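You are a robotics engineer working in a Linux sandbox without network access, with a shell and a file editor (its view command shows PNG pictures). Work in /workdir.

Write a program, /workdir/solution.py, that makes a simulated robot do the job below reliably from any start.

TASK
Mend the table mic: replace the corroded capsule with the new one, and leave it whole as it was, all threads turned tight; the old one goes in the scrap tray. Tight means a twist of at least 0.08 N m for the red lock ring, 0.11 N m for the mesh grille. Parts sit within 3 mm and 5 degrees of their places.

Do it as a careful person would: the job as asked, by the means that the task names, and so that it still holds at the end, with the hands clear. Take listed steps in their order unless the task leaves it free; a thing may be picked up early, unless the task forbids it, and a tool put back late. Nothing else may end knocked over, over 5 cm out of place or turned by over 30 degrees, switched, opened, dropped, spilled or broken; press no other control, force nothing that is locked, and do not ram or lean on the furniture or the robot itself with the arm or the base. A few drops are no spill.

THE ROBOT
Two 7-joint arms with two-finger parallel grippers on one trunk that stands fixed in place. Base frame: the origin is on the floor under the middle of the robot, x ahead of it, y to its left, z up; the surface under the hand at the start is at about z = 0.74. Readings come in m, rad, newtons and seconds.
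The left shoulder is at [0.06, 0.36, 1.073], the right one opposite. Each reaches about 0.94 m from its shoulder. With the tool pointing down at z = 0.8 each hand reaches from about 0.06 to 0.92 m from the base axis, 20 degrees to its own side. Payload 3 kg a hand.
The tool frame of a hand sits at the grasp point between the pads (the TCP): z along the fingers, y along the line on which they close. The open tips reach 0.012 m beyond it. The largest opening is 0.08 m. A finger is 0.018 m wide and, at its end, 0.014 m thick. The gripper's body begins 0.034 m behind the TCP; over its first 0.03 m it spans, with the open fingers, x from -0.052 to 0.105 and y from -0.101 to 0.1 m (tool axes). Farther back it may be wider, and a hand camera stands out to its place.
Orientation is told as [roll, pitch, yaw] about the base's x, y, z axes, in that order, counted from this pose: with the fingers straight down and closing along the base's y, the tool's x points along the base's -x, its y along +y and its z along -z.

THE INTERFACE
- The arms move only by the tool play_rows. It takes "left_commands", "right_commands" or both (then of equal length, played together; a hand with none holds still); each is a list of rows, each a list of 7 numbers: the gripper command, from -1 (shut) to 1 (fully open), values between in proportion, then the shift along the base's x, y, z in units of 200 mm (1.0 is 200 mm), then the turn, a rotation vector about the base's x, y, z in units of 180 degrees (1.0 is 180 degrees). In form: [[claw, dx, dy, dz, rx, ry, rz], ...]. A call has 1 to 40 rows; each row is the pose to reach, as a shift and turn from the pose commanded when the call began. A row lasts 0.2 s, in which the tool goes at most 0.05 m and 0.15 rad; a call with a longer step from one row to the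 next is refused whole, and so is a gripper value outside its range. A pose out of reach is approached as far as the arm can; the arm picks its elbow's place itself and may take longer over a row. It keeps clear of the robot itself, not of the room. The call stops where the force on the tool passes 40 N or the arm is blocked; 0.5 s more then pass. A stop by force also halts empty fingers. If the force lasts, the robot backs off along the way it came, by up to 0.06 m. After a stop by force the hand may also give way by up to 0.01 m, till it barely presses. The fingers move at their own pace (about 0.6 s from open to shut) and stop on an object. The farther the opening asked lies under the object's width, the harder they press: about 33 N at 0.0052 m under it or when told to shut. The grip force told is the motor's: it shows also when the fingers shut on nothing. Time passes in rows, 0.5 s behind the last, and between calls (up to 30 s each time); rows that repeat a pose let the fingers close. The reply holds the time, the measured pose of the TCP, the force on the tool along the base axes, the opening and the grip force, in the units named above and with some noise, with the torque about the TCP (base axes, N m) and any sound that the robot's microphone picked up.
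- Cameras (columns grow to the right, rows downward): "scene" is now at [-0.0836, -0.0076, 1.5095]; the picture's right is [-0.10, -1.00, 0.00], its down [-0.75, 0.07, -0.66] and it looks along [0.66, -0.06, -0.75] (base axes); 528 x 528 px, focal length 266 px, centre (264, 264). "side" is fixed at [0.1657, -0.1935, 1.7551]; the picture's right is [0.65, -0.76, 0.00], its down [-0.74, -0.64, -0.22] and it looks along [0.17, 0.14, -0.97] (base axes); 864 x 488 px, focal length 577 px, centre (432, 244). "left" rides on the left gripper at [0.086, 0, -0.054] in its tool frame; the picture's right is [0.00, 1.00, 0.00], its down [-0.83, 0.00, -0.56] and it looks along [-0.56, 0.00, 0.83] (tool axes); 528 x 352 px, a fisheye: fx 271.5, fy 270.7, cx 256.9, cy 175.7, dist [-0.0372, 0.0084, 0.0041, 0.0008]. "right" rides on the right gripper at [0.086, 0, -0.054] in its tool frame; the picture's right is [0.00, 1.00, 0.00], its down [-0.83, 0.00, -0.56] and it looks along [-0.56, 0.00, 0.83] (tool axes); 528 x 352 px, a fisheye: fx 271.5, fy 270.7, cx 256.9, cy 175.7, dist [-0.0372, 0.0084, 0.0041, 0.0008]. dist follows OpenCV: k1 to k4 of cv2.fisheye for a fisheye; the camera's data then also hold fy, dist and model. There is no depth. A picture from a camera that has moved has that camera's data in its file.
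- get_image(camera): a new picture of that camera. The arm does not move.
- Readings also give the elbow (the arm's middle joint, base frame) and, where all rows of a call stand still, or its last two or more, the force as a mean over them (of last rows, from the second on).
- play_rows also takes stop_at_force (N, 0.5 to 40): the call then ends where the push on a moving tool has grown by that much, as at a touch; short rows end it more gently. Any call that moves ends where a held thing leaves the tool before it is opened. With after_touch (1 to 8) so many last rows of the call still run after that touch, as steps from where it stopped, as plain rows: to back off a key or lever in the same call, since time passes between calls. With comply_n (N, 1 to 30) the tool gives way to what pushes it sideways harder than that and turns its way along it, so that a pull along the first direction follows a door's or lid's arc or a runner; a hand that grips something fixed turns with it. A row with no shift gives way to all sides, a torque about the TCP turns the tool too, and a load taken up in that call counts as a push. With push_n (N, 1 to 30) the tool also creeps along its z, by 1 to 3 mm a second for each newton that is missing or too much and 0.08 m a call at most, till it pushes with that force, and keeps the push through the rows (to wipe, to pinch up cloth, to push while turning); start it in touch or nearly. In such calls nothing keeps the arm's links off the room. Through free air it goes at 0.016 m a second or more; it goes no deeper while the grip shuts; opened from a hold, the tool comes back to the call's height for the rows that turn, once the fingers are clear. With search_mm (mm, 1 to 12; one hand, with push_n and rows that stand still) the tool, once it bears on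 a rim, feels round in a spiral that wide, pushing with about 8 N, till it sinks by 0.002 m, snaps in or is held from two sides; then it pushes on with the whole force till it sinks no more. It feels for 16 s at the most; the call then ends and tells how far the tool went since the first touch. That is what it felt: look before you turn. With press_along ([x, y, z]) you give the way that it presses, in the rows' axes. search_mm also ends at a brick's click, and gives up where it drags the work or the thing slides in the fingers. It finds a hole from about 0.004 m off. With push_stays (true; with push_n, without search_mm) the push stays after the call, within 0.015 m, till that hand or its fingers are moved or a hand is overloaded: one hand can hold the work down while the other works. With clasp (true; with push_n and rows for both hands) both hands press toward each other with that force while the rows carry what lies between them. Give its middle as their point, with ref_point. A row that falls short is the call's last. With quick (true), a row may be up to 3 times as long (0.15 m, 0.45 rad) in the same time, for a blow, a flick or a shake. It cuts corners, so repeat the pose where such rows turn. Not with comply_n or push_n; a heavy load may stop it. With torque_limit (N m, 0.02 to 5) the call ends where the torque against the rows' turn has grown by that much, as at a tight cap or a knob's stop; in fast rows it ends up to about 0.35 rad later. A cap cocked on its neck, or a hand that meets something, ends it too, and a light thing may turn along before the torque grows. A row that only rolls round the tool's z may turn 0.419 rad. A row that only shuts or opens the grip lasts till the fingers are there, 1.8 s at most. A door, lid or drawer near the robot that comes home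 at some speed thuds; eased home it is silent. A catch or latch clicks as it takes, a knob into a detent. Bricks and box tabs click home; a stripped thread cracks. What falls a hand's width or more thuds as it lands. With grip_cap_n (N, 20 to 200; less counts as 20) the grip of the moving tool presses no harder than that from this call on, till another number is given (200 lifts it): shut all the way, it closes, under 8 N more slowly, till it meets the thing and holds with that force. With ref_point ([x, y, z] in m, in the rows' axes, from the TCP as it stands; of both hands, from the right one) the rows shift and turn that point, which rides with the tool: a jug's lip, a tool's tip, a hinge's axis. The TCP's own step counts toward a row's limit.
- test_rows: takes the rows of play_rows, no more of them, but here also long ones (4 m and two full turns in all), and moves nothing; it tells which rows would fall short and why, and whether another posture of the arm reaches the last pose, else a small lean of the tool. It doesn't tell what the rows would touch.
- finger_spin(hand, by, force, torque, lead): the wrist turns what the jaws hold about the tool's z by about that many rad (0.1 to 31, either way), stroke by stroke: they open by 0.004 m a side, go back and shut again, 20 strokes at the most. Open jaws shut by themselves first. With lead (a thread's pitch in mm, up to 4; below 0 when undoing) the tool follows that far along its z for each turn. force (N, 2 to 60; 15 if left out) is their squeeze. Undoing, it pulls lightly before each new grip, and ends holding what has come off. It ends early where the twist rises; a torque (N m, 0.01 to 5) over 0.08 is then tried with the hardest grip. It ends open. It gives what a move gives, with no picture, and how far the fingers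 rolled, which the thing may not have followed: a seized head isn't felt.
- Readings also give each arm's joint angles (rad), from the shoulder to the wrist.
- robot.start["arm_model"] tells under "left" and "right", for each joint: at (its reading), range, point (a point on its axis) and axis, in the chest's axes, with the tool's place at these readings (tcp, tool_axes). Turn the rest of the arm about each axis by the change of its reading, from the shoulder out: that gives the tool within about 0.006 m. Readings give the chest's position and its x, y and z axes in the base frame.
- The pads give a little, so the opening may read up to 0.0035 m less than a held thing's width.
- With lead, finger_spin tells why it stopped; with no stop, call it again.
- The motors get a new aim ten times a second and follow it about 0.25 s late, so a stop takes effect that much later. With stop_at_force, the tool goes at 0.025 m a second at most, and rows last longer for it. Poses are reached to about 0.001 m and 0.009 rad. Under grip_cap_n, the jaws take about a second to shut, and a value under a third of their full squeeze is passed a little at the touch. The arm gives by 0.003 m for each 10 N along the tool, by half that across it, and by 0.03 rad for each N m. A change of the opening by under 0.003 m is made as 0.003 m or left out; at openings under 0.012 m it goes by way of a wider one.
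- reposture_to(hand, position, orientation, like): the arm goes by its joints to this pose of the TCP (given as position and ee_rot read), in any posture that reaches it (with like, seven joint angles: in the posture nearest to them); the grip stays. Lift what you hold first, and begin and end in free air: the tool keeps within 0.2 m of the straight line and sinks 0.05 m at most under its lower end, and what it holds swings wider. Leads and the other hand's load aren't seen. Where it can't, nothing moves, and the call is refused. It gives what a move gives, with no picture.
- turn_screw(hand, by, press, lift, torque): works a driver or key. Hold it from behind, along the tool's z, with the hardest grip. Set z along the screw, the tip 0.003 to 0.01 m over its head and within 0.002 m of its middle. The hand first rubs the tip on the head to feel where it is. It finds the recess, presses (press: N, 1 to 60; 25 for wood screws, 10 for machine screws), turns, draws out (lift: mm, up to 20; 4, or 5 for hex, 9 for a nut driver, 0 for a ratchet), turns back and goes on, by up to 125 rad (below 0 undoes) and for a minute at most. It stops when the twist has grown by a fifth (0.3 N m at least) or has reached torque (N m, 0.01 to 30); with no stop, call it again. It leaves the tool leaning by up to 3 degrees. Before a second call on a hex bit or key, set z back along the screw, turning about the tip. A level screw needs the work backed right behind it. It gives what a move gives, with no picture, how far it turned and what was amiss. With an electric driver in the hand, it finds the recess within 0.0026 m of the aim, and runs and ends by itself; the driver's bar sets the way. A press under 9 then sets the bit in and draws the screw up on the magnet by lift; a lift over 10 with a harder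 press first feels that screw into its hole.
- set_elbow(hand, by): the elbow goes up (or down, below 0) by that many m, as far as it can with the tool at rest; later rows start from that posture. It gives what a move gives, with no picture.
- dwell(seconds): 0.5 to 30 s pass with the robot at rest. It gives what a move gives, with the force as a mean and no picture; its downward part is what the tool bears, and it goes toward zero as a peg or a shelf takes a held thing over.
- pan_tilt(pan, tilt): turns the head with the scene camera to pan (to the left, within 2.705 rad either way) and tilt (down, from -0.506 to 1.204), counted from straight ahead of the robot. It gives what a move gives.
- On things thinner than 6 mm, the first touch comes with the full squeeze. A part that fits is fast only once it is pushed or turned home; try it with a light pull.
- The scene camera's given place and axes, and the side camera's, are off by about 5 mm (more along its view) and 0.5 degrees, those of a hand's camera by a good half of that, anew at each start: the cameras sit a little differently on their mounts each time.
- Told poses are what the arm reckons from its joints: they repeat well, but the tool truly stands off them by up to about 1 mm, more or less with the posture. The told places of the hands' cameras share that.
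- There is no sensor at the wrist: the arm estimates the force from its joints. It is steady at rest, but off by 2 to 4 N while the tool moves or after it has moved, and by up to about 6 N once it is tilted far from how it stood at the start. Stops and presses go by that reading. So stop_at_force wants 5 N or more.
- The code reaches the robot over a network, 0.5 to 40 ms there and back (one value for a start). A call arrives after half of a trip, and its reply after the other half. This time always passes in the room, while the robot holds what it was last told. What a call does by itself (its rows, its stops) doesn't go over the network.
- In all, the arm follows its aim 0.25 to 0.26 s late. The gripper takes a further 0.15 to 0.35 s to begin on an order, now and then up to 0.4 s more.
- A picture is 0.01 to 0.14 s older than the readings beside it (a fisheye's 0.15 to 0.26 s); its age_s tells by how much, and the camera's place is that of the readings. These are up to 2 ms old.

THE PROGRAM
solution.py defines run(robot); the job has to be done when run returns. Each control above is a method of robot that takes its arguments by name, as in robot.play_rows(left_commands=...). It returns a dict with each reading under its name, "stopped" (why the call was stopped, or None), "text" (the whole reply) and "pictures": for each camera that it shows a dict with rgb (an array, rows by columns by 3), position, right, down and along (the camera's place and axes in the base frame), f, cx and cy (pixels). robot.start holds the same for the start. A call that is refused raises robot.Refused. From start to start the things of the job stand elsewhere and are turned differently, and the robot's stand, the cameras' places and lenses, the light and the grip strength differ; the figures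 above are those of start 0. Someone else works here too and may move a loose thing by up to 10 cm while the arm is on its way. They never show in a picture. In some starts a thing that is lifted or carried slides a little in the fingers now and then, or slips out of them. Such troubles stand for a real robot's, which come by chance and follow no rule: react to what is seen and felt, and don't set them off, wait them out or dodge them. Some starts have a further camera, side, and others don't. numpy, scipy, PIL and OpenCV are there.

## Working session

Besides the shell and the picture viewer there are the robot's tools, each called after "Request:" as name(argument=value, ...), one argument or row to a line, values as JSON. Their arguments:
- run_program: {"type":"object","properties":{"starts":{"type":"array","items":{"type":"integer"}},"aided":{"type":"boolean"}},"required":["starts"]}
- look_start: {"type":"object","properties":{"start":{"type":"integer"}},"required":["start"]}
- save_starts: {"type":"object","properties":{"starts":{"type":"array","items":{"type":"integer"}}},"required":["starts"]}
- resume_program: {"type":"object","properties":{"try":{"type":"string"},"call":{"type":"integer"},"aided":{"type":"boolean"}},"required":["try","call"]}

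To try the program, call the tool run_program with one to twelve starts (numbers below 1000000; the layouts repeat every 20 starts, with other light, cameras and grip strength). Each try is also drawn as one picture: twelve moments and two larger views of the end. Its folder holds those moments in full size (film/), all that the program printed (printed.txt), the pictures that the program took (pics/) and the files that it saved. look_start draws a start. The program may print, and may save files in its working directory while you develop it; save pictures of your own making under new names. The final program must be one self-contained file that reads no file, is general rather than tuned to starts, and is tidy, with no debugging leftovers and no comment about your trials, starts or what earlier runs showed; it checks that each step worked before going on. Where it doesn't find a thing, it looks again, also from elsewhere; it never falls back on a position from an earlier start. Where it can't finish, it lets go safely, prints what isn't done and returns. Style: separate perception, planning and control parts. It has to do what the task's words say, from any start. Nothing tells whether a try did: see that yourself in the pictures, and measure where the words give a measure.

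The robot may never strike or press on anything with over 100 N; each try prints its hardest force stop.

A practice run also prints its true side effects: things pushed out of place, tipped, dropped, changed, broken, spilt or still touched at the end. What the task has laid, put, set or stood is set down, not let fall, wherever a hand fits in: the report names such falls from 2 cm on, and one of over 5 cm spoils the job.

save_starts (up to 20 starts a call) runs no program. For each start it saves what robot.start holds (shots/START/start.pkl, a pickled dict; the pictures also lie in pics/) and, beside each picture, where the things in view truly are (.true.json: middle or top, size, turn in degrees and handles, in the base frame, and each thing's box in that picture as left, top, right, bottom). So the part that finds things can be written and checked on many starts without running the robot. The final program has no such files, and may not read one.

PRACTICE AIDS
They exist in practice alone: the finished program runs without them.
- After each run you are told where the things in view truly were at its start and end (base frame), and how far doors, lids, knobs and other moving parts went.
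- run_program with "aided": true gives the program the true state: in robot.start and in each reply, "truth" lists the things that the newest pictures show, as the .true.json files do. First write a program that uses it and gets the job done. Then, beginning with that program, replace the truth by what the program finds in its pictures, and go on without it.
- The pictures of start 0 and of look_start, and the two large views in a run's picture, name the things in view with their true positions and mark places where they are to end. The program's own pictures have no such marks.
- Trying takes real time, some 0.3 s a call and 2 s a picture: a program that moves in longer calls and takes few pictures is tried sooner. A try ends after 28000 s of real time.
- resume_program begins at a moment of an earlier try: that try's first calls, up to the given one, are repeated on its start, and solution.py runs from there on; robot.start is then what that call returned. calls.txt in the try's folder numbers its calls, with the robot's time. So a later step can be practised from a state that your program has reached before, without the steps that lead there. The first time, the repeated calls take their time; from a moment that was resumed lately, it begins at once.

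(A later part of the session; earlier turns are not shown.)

Request:
run_program(
  starts=[180,181,182,183,184,185,186,187,188,189,190,191],
  aided=true,
)

```text
start 180: the program ran to its end; ended at 325 s after 284 calls; force stops 0; side effects: none; picture: runs/031_start180/film.png
truly, at the start (base frame, m): new capsule middle [0.346, -0.232, 0.76], turned 147.0 degrees; mesh grille middle [0.32, -0.145, 0.868], turned -90.0 degrees; scrap tray top [0.475, 0.185, 0.753], turned -90.0 degrees; blue project board middle [0.38, -0.025, 0.75], turned -90.0 degrees; scrap tray middle [0.475, 0.185, 0.76], turned -90.0 degrees; microphone leaflet middle [0.675, -0.025, 0.873], turned -90.0 degrees; table mic middle [0.32, -0.145, 0.8], turned -90.0 degrees; cooler swing button middle [0.677, -0.669, 0.76], slid to -0.0 (shut 0.0, open 0.001); cooler cool button middle [0.648, -0.7, 0.76], slid to -0.0 (shut 0.0, open 0.001); cooler speed button middle [0.618, -0.731, 0.76], slid to -0.0 (shut 0.0, open 0.001)
truly, at the end (base frame, m): yellow foam liner middle [0.382, 0.167, 0.764], turned -88.0 degrees; new capsule middle [0.329, 0.116, 0.76], turned 20.0 degrees; red lock ring middle [0.277, 0.042, 0.756], turned -20.0 degrees; mesh grille middle [0.433, 0.016, 0.783], turned -23.0 degrees; corroded capsule middle [0.474, 0.186, 0.771], turned -88.0 degrees; scrap tray top [0.475, 0.185, 0.753], turned -90.0 degrees; blue project board middle [0.38, -0.025, 0.75], turned -90.0 degrees; scrap tray middle [0.475, 0.185, 0.76], turned -90.0 degrees; table mic middle [0.32, -0.143, 0.8], turned -88.0 degrees; teal band t-shirt middle [0.627, 0.569, 0.776], its own corners (two of the hem, then the upper outer ends) [[0.623, 0.648, 0.745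], [0.631, 0.576, 0.745], [0.529, 0.52, 0.745], [0.704, 0.624, 0.745]], the middle of its top edge [0.604, 0.485, 0.749], 21% lying open; shirt basket middle [0.618, 0.572, 0.785], turned 180.0 degrees; microphone leaflet middle [0.675, -0.025, 0.873], turned -90.0 degrees
truly, parts that move: cooler swing button slides from 0 (shut) to 1 (open) mm: -0 at the start, -0 to -0 on the way, -0 at the end; cooler cool button slides from 0 (shut) to 1 (open) mm: -0 at the start, -0 to -0 on the way, -0 at the end; cooler speed button slides from 0 (shut) to 1 (open) mm: -0 at the start, -0 to -0 on the way, -0 at the end
Setback: the new capsule had to be moved for a better grip
Setback: the right arm finds no way home
Setback: the right arm finds no way home
Setback: the right arm finds no way home
Setback: the right arm finds no way home
Setback: the right arm finds no way home
Setback: the right arm finds no way home
Setback: the right arm finds no way home
Setback: the right arm finds no way home
Setback: the right arm finds no way home
Setback: the right arm finds no way home
Not done: the new capsule has not been fitted; the ring has not been fitted; the foam has not been fitted; the grille has not been fitted.

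start 181: the program ran to its end; ended at 644 s after 389 calls; force stops 0; side effects: none; picture: runs/031_start181/film.png
truly, at the start (base frame, m): new capsule middle [0.601, -0.247, 0.751], turned -68.0 degrees; mesh grille middle [0.42, -0.045, 0.868], turned -90.0 degrees; scrap tray top [0.575, 0.285, 0.753], turned -90.0 degrees; microphone leaflet middle [0.775, 0.075, 0.873], turned -90.0 degrees; table mic middle [0.42, -0.045, 0.8], turned -90.0 degrees; scrap tray middle [0.575, 0.285, 0.76], turned -90.0 degrees; blue project board middle [0.48, 0.075, 0.75], turned -90.0 degrees
truly, at the end (base frame, m): new capsule middle [0.421, -0.045, 0.86], turned -52.0 degrees; mesh grille middle [0.421, -0.045, 0.868], turned -41.0 degrees; corroded capsule middle [0.579, 0.284, 0.771], turned -90.0 degrees; scrap tray top [0.575, 0.285, 0.753], turned -90.0 degrees; scrap tray middle [0.575, 0.285, 0.76], turned -90.0 degrees
truly, parts that move: cooler swing button slides from 0 (shut) to 1 (open) mm: -0 at the start, -0 to -0 on the way, -0 at the end; cooler cool button slides from 0 (shut) to 1 (open) mm: -0 at the start, -0 to -0 on the way, -0 at the end; cooler speed button slides from 0 (shut) to 1 (open) mm: -0 at the start, -0 to -0 on the way, -0 at the end; seventh cooler louvre turns from 0 (shut) to 35 (open) degrees: 0 at the start, 0 to 0 on the way, 0 at the end; sixth cooler louvre turns from 0 (shut) to 35 (open) degrees: 0 at the start, 0 to 0 on the way, 0 at the end; cooler power button slides from 0 (shut) to 1 (open) mm: -0 at the start, -0 to -0 on the way, -0 at the end; fifth cooler louvre turns from 0 (shut) to 35 (open) degrees: 0 at the start, 0 to 0 on the way, 0 at the end; fourth cooler louvre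 turns from 0 (shut) to 35 (open) degrees: 0 at the start, 0 to 0 on the way, 0 at the end
The ring is tight at 0.42 N m.
The grille is tight at 0.46 N m.
The mic is mended.

start 182: the program ran to its end; ended at 757 s after 457 calls; force stops 0; side effects: none; picture: runs/031_start182/film.png
truly, at the start (base frame, m): new capsule middle [0.414, -0.297, 0.76], turned 146.0 degrees; mesh grille middle [0.32, -0.145, 0.868], turned -90.0 degrees; scrap tray top [0.475, 0.185, 0.753], turned -90.0 degrees; microphone leaflet middle [0.675, -0.025, 0.873], turned -90.0 degrees; scrap tray middle [0.475, 0.185, 0.76], turned -90.0 degrees; blue project board middle [0.38, -0.025, 0.75], turned -90.0 degrees; table mic middle [0.32, -0.145, 0.8], turned -90.0 degrees
truly, at the end (base frame, m): new capsule middle [0.321, -0.147, 0.86], turned -48.0 degrees; mesh grille middle [0.321, -0.147, 0.868], turned -24.0 degrees; corroded capsule middle [0.478, 0.18, 0.771], turned -90.0 degrees; scrap tray top [0.475, 0.184, 0.753], turned -90.0 degrees; teal band t-shirt middle [0.627, 0.569, 0.776], its own corners (two of the hem, then the upper outer ends) [[0.623, 0.648, 0.745], [0.631, 0.576, 0.745], [0.529, 0.52, 0.745], [0.704, 0.624, 0.745]], the middle of its top edge [0.604, 0.485, 0.749], 21% lying open; shirt basket middle [0.618, 0.572, 0.785], turned 180.0 degrees; cooler cool button middle [0.648, -0.7, 0.76], slid to -0.0 (shut 0.0, open 0.001); cooler speed button middle [0.618, -0.731, 0.76], slid to -0.0 (shut 0.0, open 0.001)
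truly, parts that move: cooler cool button slides from 0 (shut) to 1 (open) mm: -0 at the start, -0 to -0 on the way, -0 at the end; cooler speed button slides from 0 (shut) to 1 (open) mm: -0 at the start, -0 to -0 on the way, -0 at the end; cooler swing button slides from 0 (shut) to 1 (open) mm: -0 at the start, -0 to -0 on the way, -0 at the end; seventh cooler louvre turns from 0 (shut) to 35 (open) degrees: 0 at the start, 0 to 0 on the way, 0 at the end
Setback: the new capsule had to be moved for a better grip
Setback: the new capsule had to be moved for a better grip
The ring is tight at 0.45 N m.
The grille is tight at 0.20 N m.
The mic is mended.

start 183: the program ran to its end; ended at 666 s after 397 calls; force stops 0; side effects: none; picture: runs/031_start183/film.png
truly, at the start (base frame, m): new capsule middle [0.433, -0.1, 0.76], turned -59.0 degrees; mesh grille middle [0.32, 0.005, 0.868], turned -90.0 degrees; scrap tray top [0.475, 0.335, 0.753], turned -90.0 degrees; scrap tray middle [0.475, 0.335, 0.76], turned -90.0 degrees; microphone leaflet middle [0.675, 0.125, 0.873], turned -90.0 degrees
truly, at the end (base frame, m): new capsule middle [0.32, 0.004, 0.86], turned -58.0 degrees; mesh grille middle [0.32, 0.004, 0.868], turned -18.0 degrees; corroded capsule middle [0.475, 0.326, 0.771], turned -89.0 degrees; scrap tray top [0.475, 0.335, 0.753], turned -90.0 degrees; scrap tray middle [0.475, 0.335, 0.76], turned -90.0 degrees; cooler power button middle [0.589, -0.613, 0.76], slid to -0.0 (shut 0.0, open 0.001); cooler speed button middle [0.618, -0.581, 0.76], slid to -0.0 (shut 0.0, open 0.001); cooler cool button middle [0.648, -0.55, 0.76], slid to -0.0 (shut 0.0, open 0.001); cooler swing button middle [0.677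, -0.519, 0.76], slid to -0.0 (shut 0.0, open 0.001); teal band t-shirt middle [0.627, 0.719, 0.776], its own corners (two of the hem, then the upper outer ends) [[0.623, 0.798, 0.745], [0.631, 0.726, 0.745], [0.529, 0.67, 0.745], [0.704, 0.774, 0.745]], the middle of its top edge [0.604, 0.635, 0.749], 21% lying open; shirt basket middle [0.618, 0.722, 0.785], turned 180.0 degrees
truly, parts that move: cooler power button slides from 0 (shut) to 1 (open) mm: -0 at the start, -0 to -0 on the way, -0 at the end; cooler speed button slides from 0 (shut) to 1 (open) mm: -0 at the start, -0 to -0 on the way, -0 at the end; cooler swing button slides from 0 (shut) to 1 (open) mm: -0 at the start, -0 to -0 on the way, -0 at the end; cooler cool button slides from 0 (shut) to 1 (open) mm: -0 at the start, -0 to -0 on the way, -0 at the end
The ring is tight at 0.38 N m.
The grille is tight at 0.29 N m.
The mic is mended.

start 184: the program ran to its end; ended at 756 s after 460 calls; force stops 0; side effects: none; picture: runs/031_start184/film.png
truly, at the start (base frame, m): new capsule middle [0.604, -0.252, 0.76], turned -135.0 degrees; mesh grille middle [0.47, -0.145, 0.868], turned -90.0 degrees; scrap tray top [0.625, 0.185, 0.753], turned -90.0 degrees; blue project board middle [0.53, -0.025, 0.75], turned -90.0 degrees; table mic middle [0.47, -0.145, 0.8], turned -90.0 degrees; scrap tray middle [0.625, 0.185, 0.76], turned -90.0 degrees
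truly, at the end (base frame, m): new capsule middle [0.47, -0.143, 0.86], turned 43.0 degrees; mesh grille middle [0.47, -0.143, 0.868], turned -39.0 degrees; corroded capsule middle [0.625, 0.183, 0.771], turned -89.0 degrees; scrap tray top [0.625, 0.185, 0.753], turned -90.0 degrees
Setback: the new capsule slipped out of the fingers
The ring is tight at 0.63 N m.
Setback: the foam is no longer as it was
The grille is tight at 0.45 N m.
The mic is mended.

start 185: the program ran to its end; ended at 632 s after 377 calls; force stops 0; side effects: none; picture: runs/031_start185/film.png
truly, at the start (base frame, m): new capsule middle [0.483, -0.285, 0.76], turned 126.0 degrees; mesh grille middle [0.42, -0.145, 0.868], turned -90.0 degrees; scrap tray top [0.575, 0.185, 0.753], turned -90.0 degrees; microphone leaflet middle [0.775, -0.025, 0.873], turned -90.0 degrees; table mic middle [0.42, -0.145, 0.8], turned -90.0 degrees; scrap tray middle [0.575, 0.185, 0.76], turned -90.0 degrees
truly, at the end (base frame, m): new capsule middle [0.421, -0.146, 0.86], turned -54.0 degrees; mesh grille middle [0.421, -0.146, 0.868], turned -32.0 degrees; corroded capsule middle [0.57, 0.183, 0.771], turned -89.0 degrees; scrap tray top [0.575, 0.184, 0.753], turned -90.0 degrees; teal band t-shirt middle [0.728, 0.569, 0.776], its own corners (two of the hem, then the upper outer ends) [[0.723, 0.648, 0.745], [0.731, 0.576, 0.745], [0.629, 0.519, 0.745], [0.804, 0.623, 0.745]], the middle of its top edge [0.704, 0.484, 0.749], 21% lying open; shirt basket middle [0.718, 0.572, 0.785], turned 180.0 degrees
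The ring is tight at 0.59 N m.
The grille is tight at 0.46 N m.
The mic is mended.

start 186: the program ran to its end; ended at 858 s after 513 calls; force stops 1, the hardest at 40 N; side effects: none; picture: runs/031_start186/film.png
truly, at the start (base frame, m): new capsule middle [0.659, -0.284, 0.76], turned -43.0 degrees; mesh grille middle [0.52, -0.195, 0.868], turned -90.0 degrees; scrap tray top [0.675, 0.135, 0.753], turned -90.0 degrees; table mic middle [0.52, -0.195, 0.8], turned -90.0 degrees; blue project board middle [0.58, -0.075, 0.75], turned -90.0 degrees; scrap tray middle [0.675, 0.135, 0.76], turned -90.0 degrees
truly, at the end (base frame, m): new capsule middle [0.519, -0.192, 0.86], turned -69.0 degrees; mesh grille middle [0.519, -0.192, 0.868], turned 148.0 degrees; corroded capsule middle [0.674, 0.142, 0.771], turned -87.0 degrees; scrap tray top [0.675, 0.135, 0.753], turned -90.0 degrees
Setback: the grille slipped out of the fingers
Setback: the new capsule had to be moved for a better grip
The ring is tight at 0.39 N m.
Setback: the grille slipped out of the fingers
Setback: the fingers did not close on the grille
Setback: the fingers did not close on the grille
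Setback: the fingers did not close on the grille
The grille is tight at 0.39 N m.
The mic is mended.

start 187: the program ran to its end; ended at 777 s after 462 calls; force stops 0; side effects: none; picture: runs/031_start187/film.png
truly, at the start (base frame, m): new capsule middle [0.465, -0.277, 0.76], turned 168.0 degrees; mesh grille middle [0.32, -0.195, 0.868], turned -90.0 degrees; scrap tray top [0.475, 0.135, 0.753], turned -90.0 degrees; scrap tray middle [0.475, 0.135, 0.76], turned -90.0 degrees; blue project board middle [0.38, -0.075, 0.75], turned -90.0 degrees; table mic middle [0.32, -0.195, 0.8], turned -90.0 degrees; microphone leaflet middle [0.675, -0.075, 0.873], turned -90.0 degrees
truly, at the end (base frame, m): new capsule middle [0.329, -0.192, 0.86], turned -78.0 degrees; mesh grille middle [0.329, -0.192, 0.868], turned 39.0 degrees; corroded capsule middle [0.478, 0.138, 0.771], turned -51.0 degrees; scrap tray top [0.475, 0.135, 0.753], turned -90.0 degrees; teal band t-shirt middle [0.627, 0.519, 0.776], its own corners (two of the hem, then the upper outer ends) [[0.623, 0.598, 0.745], [0.631, 0.526, 0.745], [0.529, 0.47, 0.745], [0.704, 0.574, 0.745]], the middle of its top edge [0.604, 0.435, 0.749], 21% lying open; shirt basket middle [0.618, 0.522, 0.785], turned 180.0 degrees
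Setback: the grille slipped out of the fingers
Setback: the new capsule had to be moved for a better grip
The ring is tight at 0.27 N m.
The grille is tight at 0.45 N m.
The mic is mended.

start 188: the program ran to its end; ended at 654 s after 390 calls; force stops 0; side effects: none; picture: runs/031_start188/film.png
truly, at the start (base frame, m): new capsule middle [0.465, -0.192, 0.76], turned 116.0 degrees; mesh grille middle [0.32, -0.095, 0.868], turned -90.0 degrees; scrap tray top [0.475, 0.235, 0.753], turned -90.0 degrees; microphone leaflet middle [0.675, 0.025, 0.873], turned -90.0 degrees; blue project board middle [0.38, 0.025, 0.75], turned -90.0 degrees; scrap tray middle [0.475, 0.235, 0.76], turned -90.0 degrees; table mic middle [0.32, -0.095, 0.8], turned -90.0 degrees
truly, at the end (base frame, m): new capsule middle [0.319, -0.093, 0.86], turned 39.0 degrees; mesh grille middle [0.32, -0.093, 0.868], turned -28.0 degrees; corroded capsule middle [0.474, 0.234, 0.771], turned -88.0 degrees; scrap tray top [0.475, 0.235, 0.753], turned -90.0 degrees; teal band t-shirt middle [0.628, 0.619, 0.776], its own corners (two of the hem, then the upper outer ends) [[0.623, 0.698, 0.745], [0.631, 0.626, 0.745], [0.529, 0.569, 0.745], [0.704, 0.673, 0.745]], the middle of its top edge [0.604, 0.535, 0.749], 21% lying open; shirt basket middle [0.618, 0.622, 0.785], turned 180.0 degrees; cooler speed button middle [0.618, -0.682, 0.76], slid to -0.0 (shut 0.0, open 0.001); cooler power button middle [0.589, -0.713, 0.76], slid to -0.0 (shut 0.0, open 0.001); cooler cool button middle [0.648, -0.65, 0.76], slid to -0.0 (shut 0.0, open 0.001); cooler swing button middle [0.677, -0.619, 0.76], slid to -0.0 (shut 0.0, open 0.001); scrap tray middle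 [0.475, 0.235, 0.76], turned -90.0 degrees
truly, parts that move: cooler speed button slides from 0 (shut) to 1 (open) mm: -0 at the start, -0 to -0 on the way, -0 at the end; cooler power button slides from 0 (shut) to 1 (open) mm: -0 at the start, -0 to -0 on the way, -0 at the end; cooler cool button slides from 0 (shut) to 1 (open) mm: -0 at the start, -0 to -0 on the way, -0 at the end; cooler swing button slides from 0 (shut) to 1 (open) mm: -0 at the start, -0 to -0 on the way, -0 at the end
The ring is tight at 0.15 N m.
The grille is tight at 0.47 N m.
The mic is mended.

start 189: the program ran to its end; ended at 702 s after 435 calls; force stops 0; side effects: none; picture: runs/031_start189/film.png
truly, at the start (base frame, m): new capsule middle [0.618, -0.199, 0.76], turned -32.0 degrees; mesh grille middle [0.47, -0.045, 0.868], turned -90.0 degrees; scrap tray top [0.625, 0.285, 0.753], turned -90.0 degrees; scrap tray middle [0.625, 0.285, 0.76], turned -90.0 degrees; microphone leaflet middle [0.825, 0.075, 0.873], turned -90.0 degrees; blue project board middle [0.53, 0.075, 0.75], turned -90.0 degrees; table mic middle [0.47, -0.045, 0.8], turned -90.0 degrees
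truly, at the end (base frame, m): new capsule middle [0.47, -0.046, 0.86], turned -37.0 degrees; mesh grille middle [0.47, -0.046, 0.868], turned -45.0 degrees; corroded capsule middle [0.624, 0.284, 0.771], turned -90.0 degrees; scrap tray top [0.625, 0.285, 0.753], turned -90.0 degrees
truly, parts that move: seventh cooler louvre turns from 0 (shut) to 35 (open) degrees: 0 at the start, 0 to 0 on the way, 0 at the end; sixth cooler louvre turns from 0 (shut) to 35 (open) degrees: 0 at the start, 0 to 0 on the way, 0 at the end
Setback: the new capsule had to be moved for a better grip
The ring is tight at 0.26 N m.
The grille is tight at 0.58 N m.
The mic is mended.

start 190: the program ran to its end; ended at 688 s after 416 calls; force stops 0; side effects: none; picture: runs/031_start190/film.png
truly, at the start (base frame, m): new capsule middle [0.479, -0.105, 0.76], turned -49.0 degrees; mesh grille middle [0.37, 0.005, 0.868], turned -90.0 degrees; scrap tray top [0.525, 0.335, 0.753], turned -90.0 degrees; scrap tray middle [0.525, 0.335, 0.76], turned -90.0 degrees; microphone leaflet middle [0.725, 0.125, 0.873], turned -90.0 degrees; blue project board middle [0.43, 0.125, 0.75], turned -90.0 degrees; table mic middle [0.37, 0.005, 0.8], turned -90.0 degrees
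truly, at the end (base frame, m): new capsule middle [0.371, 0.01, 0.86], turned -44.0 degrees; mesh grille middle [0.371, 0.01, 0.868], turned -43.0 degrees; corroded capsule middle [0.53, 0.343, 0.771], turned -87.0 degrees; scrap tray top [0.525, 0.335, 0.753], turned -90.0 degrees; scrap tray middle [0.525, 0.335, 0.76], turned -90.0 degrees; cooler power button middle [0.639, -0.613, 0.76], slid to -0.0 (shut 0.0, open 0.001); cooler speed button middle [0.668, -0.582, 0.76], slid to -0.0 (shut 0.0, open 0.001); cooler cool button middle [0.698, -0.55, 0.76], slid to -0.0 (shut 0.0, open 0.001)
truly, parts that move: cooler power button slides from 0 (shut) to 1 (open) mm: -0 at the start, -0 to -0 on the way, -0 at the end; cooler speed button slides from 0 (shut) to 1 (open) mm: -0 at the start, -0 to -0 on the way, -0 at the end; cooler cool button slides from 0 (shut) to 1 (open) mm: -0 at the start, -0 to -0 on the way, -0 at the end
The ring is tight at 0.23 N m.
The grille is tight at 0.27 N m.
The mic is mended.

start 191: the program ran to its end; ended at 727 s after 441 calls; force stops 0; side effects: none; picture: runs/031_start191/film.png
truly, at the start (base frame, m): new capsule middle [0.632, -0.15, 0.76], turned 146.0 degrees; mesh grille middle [0.47, 0.005, 0.868], turned -90.0 degrees; scrap tray top [0.625, 0.335, 0.753], turned -90.0 degrees; scrap tray middle [0.625, 0.335, 0.76], turned -90.0 degrees; blue project board middle [0.53, 0.125, 0.75], turned -90.0 degrees; microphone leaflet middle [0.825, 0.125, 0.873], turned -90.0 degrees; table mic middle [0.47, 0.005, 0.8], turned -90.0 degrees
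truly, at the end (base frame, m): new capsule middle [0.47, 0.004, 0.86], turned -35.0 degrees; mesh grille middle [0.47, 0.004, 0.868], turned 30.0 degrees; corroded capsule middle [0.629, 0.333, 0.771], turned -90.0 degrees; scrap tray top [0.625, 0.335, 0.753], turned -90.0 degrees; scrap tray middle [0.625, 0.335, 0.76], turned -90.0 degrees
truly, parts that move: seventh cooler louvre turns from 0 (shut) to 35 (open) degrees: 0 at the start, 0 to 0 on the way, 0 at the end; sixth cooler louvre turns from 0 (shut) to 35 (open) degrees: 0 at the start, 0 to 0 on the way, 0 at the end
Setback: the new capsule had to be moved for a better grip
The ring is tight at 0.49 N m.
Setback: the grille is no longer as it was
The grille is tight at 0.31 N m.
The mic is mended.
```

```bash
cd /workdir; ls; ls runs | tail -15; wc -l src/*.py; tail -60 runs/031_start180/log.txt | cut -c1-220
```

```text
build.py
dev
pics
runs
shots
solution.py
src
src_bak1
src_bak2
src_bak3
src_bak4
start0
028_start170
029_start170
030_start170
031_start180
031_start181
031_start182
031_start183
031_start184
031_start185
031_start186
031_start187
031_start188
031_start189
031_start190
031_start191
   133 src/a_base.py
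   342 src/b_shapes.py
   192 src/c_percept.py
   293 src/c_qfind.py
   284 src/c_rplan.py
    22 src/collect1.py
   207 src/d_control.py
   649 src/e_job.py
    90 src/z_dev.py
  2212 total
#229 test_rows right hand would fall short: row 1 (row 1: the arm would meet the other arm; short by 0.034 m and 0.0 rad; no clear posture reaches the last pose from here; it does with  
#230 test_rows right hand would fall short: row 1, 2 (row 1: the arm would meet the other arm; short by 0.054 m and 0.0 rad; another posture of the arm reaches the last pose) 
#231 test_rows right hand would fall short: row 1, 2 (row 1: the arm would meet the other arm; short by 0.054 m and 0.0 rad; another posture of the arm reaches the last pose) 
#232 test_rows right hand would fall short: row 1, 2, 3 (row 1: the arm would meet the other arm; short by 0.054 m and 0.0 rad; another posture of the arm reaches the last pose) 
#233 test_rows right hand would fall short: row 1, 2, 3 (row 1: the arm would meet the other arm; short by 0.054 m and 0.0 rad; another posture of the arm reaches the last pose) 
#234 test_rows right hand would fall short: row 1, 2 (row 1: the arm would meet the other arm; short by 0.112 m and 0.0 rad; another posture of the arm reaches the last pose) 
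#235 test_rows right hand would fall short: row 1 (row 1: the arm would meet the other arm; short by 0.205 m and 0.0 rad; another posture of the arm reaches the last pose) 
#236 test_rows right hand would fall short: row 1 (row 1: the arm would meet the other arm; short by 0.154 m and 0.0 rad; no clear posture reaches the last pose from here; it does with  
!!!!! the right arm finds no way home
#237 test_rows right hand would fall short: row 1 (row 1: the arm would meet the other arm; short by 0.034 m and 0.0 rad; no clear posture reaches the last pose from here; it does with  
#238 test_rows right hand would fall short: row 1, 2 (row 1: the arm would meet the other arm; short by 0.054 m and 0.0 rad; another posture of the arm reaches the last pose) 
#239 test_rows right hand would fall short: row 1, 2 (row 1: the arm would meet the other arm; short by 0.054 m and 0.0 rad; another posture of the arm reaches the last pose) 
#240 test_rows right hand would fall short: row 1, 2, 3 (row 1: the arm would meet the other arm; short by 0.054 m and 0.0 rad; another posture of the arm reaches the last pose) 
#241 test_rows right hand would fall short: row 1, 2, 3 (row 1: the arm would meet the other arm; short by 0.054 m and 0.0 rad; another posture of the arm reaches the last pose) 
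#242 test_rows right hand would fall short: row 1, 2 (row 1: the arm would meet the other arm; short by 0.112 m and 0.0 rad; another posture of the arm reaches the last pose) 
#243 test_rows right hand would fall short: row 1 (row 1: the arm would meet the other arm; short by 0.205 m and 0.0 rad; another posture of the arm reaches the last pose) 
#244 test_rows right hand would fall short: row 1 (row 1: the arm would meet the other arm; short by 0.154 m and 0.0 rad; no clear posture reaches the last pose from here; it does with  
!!!!! the right arm finds no way home
#245 test_rows right hand would fall short: row 1 (row 1: the arm would meet the other arm; short by 0.034 m and 0.0 rad; no clear posture reaches the last pose from here; it does with  
#246 test_rows right hand would fall short: row 1, 2 (row 1: the arm would meet the other arm; short by 0.054 m and 0.0 rad; another posture of the arm reaches the last pose) 
#247 test_rows right hand would fall short: row 1, 2 (row 1: the arm would meet the other arm; short by 0.054 m and 0.0 rad; another posture of the arm reaches the last pose) 
#248 test_rows right hand would fall short: row 1, 2, 3 (row 1: the arm would meet the other arm; short by 0.054 m and 0.0 rad; another posture of the arm reaches the last pose) 
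#249 test_rows right hand would fall short: row 1, 2, 3 (row 1: the arm would meet the other arm; short by 0.054 m and 0.0 rad; another posture of the arm reaches the last pose) 
#250 test_rows right hand would fall short: row 1, 2 (row 1: the arm would meet the other arm; short by 0.112 m and 0.0 rad; another posture of the arm reaches the last pose) 
#251 test_rows right hand would fall short: row 1 (row 1: the arm would meet the other arm; short by 0.205 m and 0.0 rad; another posture of the arm reaches the last pose) 
#252 test_rows right hand would fall short: row 1 (row 1: the arm would meet the other arm; short by 0.154 m and 0.0 rad; no clear posture reaches the last pose from here; it does with  
!!!!! the right arm finds no way home
#253 test_rows right hand would fall short: row 1 (row 1: the arm would meet the other arm; short by 0.034 m and 0.0 rad; no clear posture reaches the last pose from here; it does with  
#254 test_rows right hand would fall short: row 1, 2 (row 1: the arm would meet the other arm; short by 0.054 m and 0.0 rad; another posture of the arm reaches the last pose) 
#255 test_rows right hand would fall short: row 1, 2 (row 1: the arm would meet the other arm; short by 0.054 m and 0.0 rad; another posture of the arm reaches the last pose) 
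#256 test_rows right hand would fall short: row 1, 2, 3 (row 1: the arm would meet the other arm; short by 0.054 m and 0.0 rad; another posture of the arm reaches the last pose) 
#257 test_rows right hand would fall short: row 1, 2, 3 (row 1: the arm would meet the other arm; short by 0.054 m and 0.0 rad; another posture of the arm reaches the last pose) 
#258 test_rows right hand would fall short: row 1, 2 (row 1: the arm would meet the other arm; short by 0.112 m and 0.0 rad; another posture of the arm reaches the last pose) 
#259 test_rows right hand would fall short: row 1 (row 1: the arm would meet the other arm; short by 0.205 m and 0.0 rad; another posture of the arm reaches the last pose) 
#260 test_rows right hand would fall short: row 1 (row 1: the arm would meet the other arm; short by 0.154 m and 0.0 rad; no clear posture reaches the last pose from here; it does with  
!!!!! the right arm finds no way home
#261 test_rows right hand would fall short: row 1 (row 1: the arm would meet the other arm; short by 0.034 m and 0.0 rad; no clear posture reaches the last pose from here; it does with  
#262 test_rows right hand would fall short: row 1, 2 (row 1: the arm would meet the other arm; short by 0.054 m and 0.0 rad; another posture of the arm reaches the last pose) 
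#263 test_rows right hand would fall short: row 1, 2 (row 1: the arm would meet the other arm; short by 0.054 m and 0.0 rad; another posture of the arm reaches the last pose) 
#264 test_rows right hand would fall short: row 1, 2, 3 (row 1: the arm would meet the other arm; short by 0.054 m and 0.0 rad; another posture of the arm reaches the last pose) 
#265 test_rows right hand would fall short: row 1, 2, 3 (row 1: the arm would meet the other arm; short by 0.054 m and 0.0 rad; another posture of the arm reaches the last pose) 
#266 test_rows right hand would fall short: row 1, 2 (row 1: the arm would meet the other arm; short by 0.112 m and 0.0 rad; another posture of the arm reaches the last pose) 
#267 test_rows right hand would fall short: row 1 (row 1: the arm would meet the other arm; short by 0.205 m and 0.0 rad; another posture of the arm reaches the last pose) 
#268 test_rows right hand would fall short: row 1 (row 1: the arm would meet the other arm; short by 0.154 m and 0.0 rad; no clear posture reaches the last pose from here; it does with  
#269 test_rows right hand would fall short: row 1 (row 1: the arm would meet the other arm; short by 0.034 m and 0.0 rad; no clear posture reaches the last pose from here; it does with  
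#270 test_rows right hand would fall short: row 1, 2 (row 1: the arm would meet the other arm; short by 0.054 m and 0.0 rad; another posture of the arm reaches the last pose) 
#271 test_rows right hand would fall short: row 1, 2 (row 1: the arm would meet the other arm; short by 0.054 m and 0.0 rad; another posture of the arm reaches the last pose) 
#272 test_rows right hand would fall short: row 1, 2, 3 (row 1: the arm would meet the other arm; short by 0.054 m and 0.0 rad; another posture of the arm reaches the last pose) 
#273 test_rows right hand would fall short: row 1, 2, 3 (row 1: the arm would meet the other arm; short by 0.054 m and 0.0 rad; another posture of the arm reaches the last pose) 
#274 test_rows right hand would fall short: row 1, 2 (row 1: the arm would meet the other arm; short by 0.112 m and 0.0 rad; another posture of the arm reaches the last pose) 
#275 test_rows right hand would fall short: row 1 (row 1: the arm would meet the other arm; short by 0.205 m and 0.0 rad; another posture of the arm reaches the last pose) 
#276 test_rows right hand would fall short: row 1 (row 1: the arm would meet the other arm; short by 0.154 m and 0.0 rad; no clear posture reaches the last pose from here; it does with  
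#277 test_rows right hand would fall short: row 1 (row 1: the arm would meet the other arm; short by 0.034 m and 0.0 rad; no clear posture reaches the last pose from here; it does with  
#278 test_rows right hand would fall short: row 1, 2 (row 1: the arm would meet the other arm; short by 0.054 m and 0.0 rad; another posture of the arm reaches the last pose) 
#279 test_rows right hand would fall short: row 1, 2 (row 1: the arm would meet the other arm; short by 0.054 m and 0.0 rad; another posture of the arm reaches the last pose) 
#280 test_rows right hand would fall short: row 1, 2, 3 (row 1: the arm would meet the other arm; short by 0.054 m and 0.0 rad; another posture of the arm reaches the last pose) 
#281 test_rows right hand would fall short: row 1, 2, 3 (row 1: the arm would meet the other arm; short by 0.054 m and 0.0 rad; another posture of the arm reaches the last pose) 
#282 test_rows right hand would fall short: row 1, 2 (row 1: the arm would meet the other arm; short by 0.112 m and 0.0 rad; another posture of the arm reaches the last pose) 
#283 test_rows right hand would fall short: row 1 (row 1: the arm would meet the other arm; short by 0.205 m and 0.0 rad; another posture of the arm reaches the last pose) 
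#284 test_rows right hand would fall short: row 1 (row 1: the arm would meet the other arm; short by 0.154 m and 0.0 rad; no clear posture reaches the last pose from here; it does with  
```

```bash
cd /workdir; cat src/d_control.py
```

```text
# ======================================================================================
# Control
# ======================================================================================

class Arm:
    """One arm: turns poses into rows and keeps track of what it was told, holds and reads."""

    MAX_ROWS = 40
    HOME_JOINTS = [-0.4, -0.5, 0.0, 2.5, 0.0, 1.15, -0.4]

    def __init__(self, robot, side, sounds):
        self.robot, self.side, self.sounds = robot, side, sounds
        self.sign = 1 if side == "left" else -1
        self.reply = robot.start
        model = robot.start["arm_model"][side]
        chest = np.array(robot.start["chest axes"]).T
        self.shoulder = robot.start["chest position"] + chest @ model["point"][0]
        self.roll_range = np.sort(self.sign * np.array(model["range"][6]))
        self.home = Pose(self.shoulder + [0.36, self.sign * 0.15, 0.02], 0.0)
        self.camera_error, self.position_error = np.zeros(6), np.zeros(3)
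        self.tint = colour_cast(robot.start["pictures"][side]["rgb"])
        self.opening = Hand.WIDEST
        self.held, self.held_width, self.held_lean = None, 0.0, np.zeros(2)
        position = np.array(self.read("position"))
        self.aim = Pose(position, heading_of(position - self.shoulder) + self.sign * self.read("joint angles")[6])
        self.aim = self.pose

    def read(self, name):
        return self.reply[f"{self.side}_{name}"]

    @property
    def pose(self):
        axes = Rotation.from_euler("xyz", self.read("ee_rot")).as_matrix() @ FINGERS_DOWN
        return Pose.of(self.read("position") - self.position_error, axes, self.aim.yaw)

    @property
    def hand(self):
        return Hand(self.pose, self.read("width"))

    @property
    def load(self):
        return self.held.in_base(self.pose)

    @property
    def is_home(self):
        return self.aim.is_near(self.home, 0.02, 0.1)

    @property
    def is_wound_up(self):
        """Whether the shoulder joints have drifted far against each other, which costs reach."""
        return abs(self.read("joint angles")[2]) > 1.0

    def unwind(self):
        """From high over the table, goes home by its joints and takes up the usual posture again."""
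        with contextlib.suppress(self.robot.Refused):
            self.reply = self.robot.reposture_to(hand=self.side, position=self.home.position.tolist(),
                                                 orientation=[0.0, 0.0, 0.0], like=self.HOME_JOINTS)
            self.aim = self.home
            self.aim = self.pose

    def correct_position(self, error):
        """Takes off all further readings how far the arm misjudges its place."""
        self.position_error = self.position_error + error
        self.aim = self.aim.shifted(-error)

    def yaw_range(self, position, margin):
        """The yaws that the wrist allows at a position."""
        return heading_of(position - self.shoulder) + self.roll_range + [margin, -margin]

    def picture(self):
        picture = self.robot.get_image(camera=self.side)["pictures"][self.side]
        return {**picture, "rgb": picture["rgb"] / self.tint, "position": picture["position"] - self.position_error}

    def _rows(self, path):
        rows, last = [], np.zeros(3)
        for pose, opening in path:
            turn = Rotation.from_matrix(pose.axes @ self.aim.axes.T).as_rotvec()
            last = min((turn + k * TURN * unit(turn) for k in (0, -1, 1)), key=lambda t: np.linalg.norm(t - last))
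            row = 2 * opening / Hand.WIDEST - 1, *(pose.position - self.aim.position) / 0.2, *last / np.pi
            rows.append([float(value) for value in row])
        return {f"{self.side}_commands": rows}

    def _steady(self, poses):
        return [(pose, self.opening) for pose in poses]

    def _play(self, path, **options):
        """Plays rows of (pose, opening); returns why they were stopped, or None."""
        while path:
            piece = path[:self.MAX_ROWS]
            self.reply = self.robot.play_rows(**self._rows(piece), **options)
            self.sounds += re.findall(r"snap|pop", " ".join(re.findall(r"heard.*", self.reply["text"])))
            stopped, short = self.reply["stopped"], "out of reach" in self.reply["text"]
            self.aim, self.opening = piece[-1]
            if stopped or short:
                axes = self.pose.axes
                self.aim = min((pose for pose, _ in piece), key=lambda pose: np.linalg.norm(pose.axes - axes))
                self.aim = self.pose
            if self.held and not self.feels(self.held.name):
                raise self.loss()
            if short:
                raise Setback(f"the {self.side} hand fell short of a pose")
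            if stopped and "left the tool" not in stopped:
                return stopped
            path = path[int(re.search(r"row (\d+)", stopped)[1]) if stopped else len(piece):]
            if stopped and path:
                path = self._steady(between([self.aim, path[0][0]], 0.02, 0.1)) + path[1:]
        return None

    def loss(self):
        body, self.held = self.load, None
        return Lost(body, f"the {body.name} slipped out of the fingers")

    def reaches(self, poses):
        path = self._steady(between([self.aim, *poses], 0.25, 0.6))
        try:
            return len(path) <= self.MAX_ROWS and "short" not in self.robot.test_rows(**self._rows(path))["text"]
        except self.robot.Refused:
            return False

    def go(self, *poses, step=0.04, rest=0, learn=0.3):
        """Moves through free air and rests for some rows; learns a share of how far it ends off its aim."""
        path = []
        for start, end in zip([self.aim, *poses], poses):
            if end is poses[-1] or not start.is_near(end, 0.5 * MM, 0.5 * DEG):
                path += path[-1:] + between([start, end], step, 0.14)
        stopped = self._play(self._steady(path + path[-1:] * rest))
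        if stopped:
            raise Setback(f"the {self.side} hand was {stopped}")
        self.aim = self.aim.toward(self.pose, learn)

    def settle(self, goal):
        """Comes to rest at a nearby pose as exactly as the joints allow."""
        for _ in range(3):
            if apart(self.pose.position, goal.position) < 0.45 * MM and self.pose.is_near(goal, 1 * MM, 0.5 * DEG):
                return
            self.go(goal, step=0.008, rest=2, learn=0.7)

    def feel(self, goal, force=7.0, step=5 * MM):
        """Moves until it meets something; returns whether it did."""
        return bool(self._play(self._steady(between([self.aim, goal], step, 0.05)), stop_at_force=force))

    def touch(self, goal, step=5 * MM):
        """Like feel, but makes sure that a stop was no whim of the force reading."""
        for _ in range(4):
            start = self.aim
            if not self.feel(goal, step=step):
                return False
            if start.is_near(self.aim, 1.5 * MM, 1):
                break
            step = min(step, 1.5 * MM)
        return True

    def reach_for(self, name, pose):
        """Feels its way to the pose in which it is to grip a part."""
        if self.touch(pose) and not self.aim.is_near(pose, 2.5 * MM, 1):
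            raise Setback(f"the fingers met something on their way to the {name}")

    def set_opening(self, opening):
        """Opens or shuts the fingers, and lets go of what they held; returns the width reached."""
        self.held = None
        if abs(min(opening, Hand.WIDEST) - self.opening) > 1 * MM:
            self._play([(self.aim, min(opening, Hand.WIDEST))])
        return self.read("width")

    def feels(self, name, least=9 * MM, most=Hand.WIDEST):
        """Whether the fingers bear on a part, with their opening in some range; a soft part cannot be felt."""
        return bool(PARTS[name].squash) or (least < self.read("width") < most and self.read("gripper_force") > 0.35)

    def shut_on(self, name, width=None):
        """Grips a part, gently if it is soft, and makes sure that it is there."""
        part, before = PARTS[name], self.opening
        width = width or part.width
        self.set_opening(width - part.squash if part.squash else 0)
        if part.squash:
            self._play(self._steady([self.aim] * 2))
        if not self.feels(name, width - 3.5 * MM, width + 2 * SHAPES[name].radius - part.width + 3 * MM):
            self.set_opening(before)
            raise Setback(f"the fingers did not close on the {name}")

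    def hold(self, held, lean=(0.0, 0.0)):
        """Takes note of a part in the fingers, given in the tool frame, and of the lean at which it would rest."""
        self.held, self.held_width, self.held_lean = held, self.read("width"), lean

    def roll_back(self, pose, opening):
        """Opens, and rolls to a pose on the same upright axis."""
        start = pose.yawed(self.aim.yaw)
        path = [self.aim, *between([self.aim, start], 5 * MM, 0.05), *between([start, pose], 1, 0.41)]
        if self._play([(p, opening) for p in path]):
            raise Setback(f"the {self.side} hand met something while it rolled back")

    def twist(self, pose, rate, **options):
        """Rolls to a pose on the same upright axis by rate a row; returns whether it was stopped."""
        start = pose.yawed(self.aim.yaw)
        path = between([self.aim, start], 5 * MM, 0.05) + between([start, pose], 1, rate)
        return bool(self._play(self._steady(path), **options))

    def torque(self):
        """The twist on the resting hand about the upright."""
        return self.read("wrist_torque")[2]

    def release_twist(self, opening):
        """Opens the fingers without moving the arm; returns the twist that they bore."""
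        loaded = self.torque()
        self.set_opening(opening)
        return loaded - self.torque()
```

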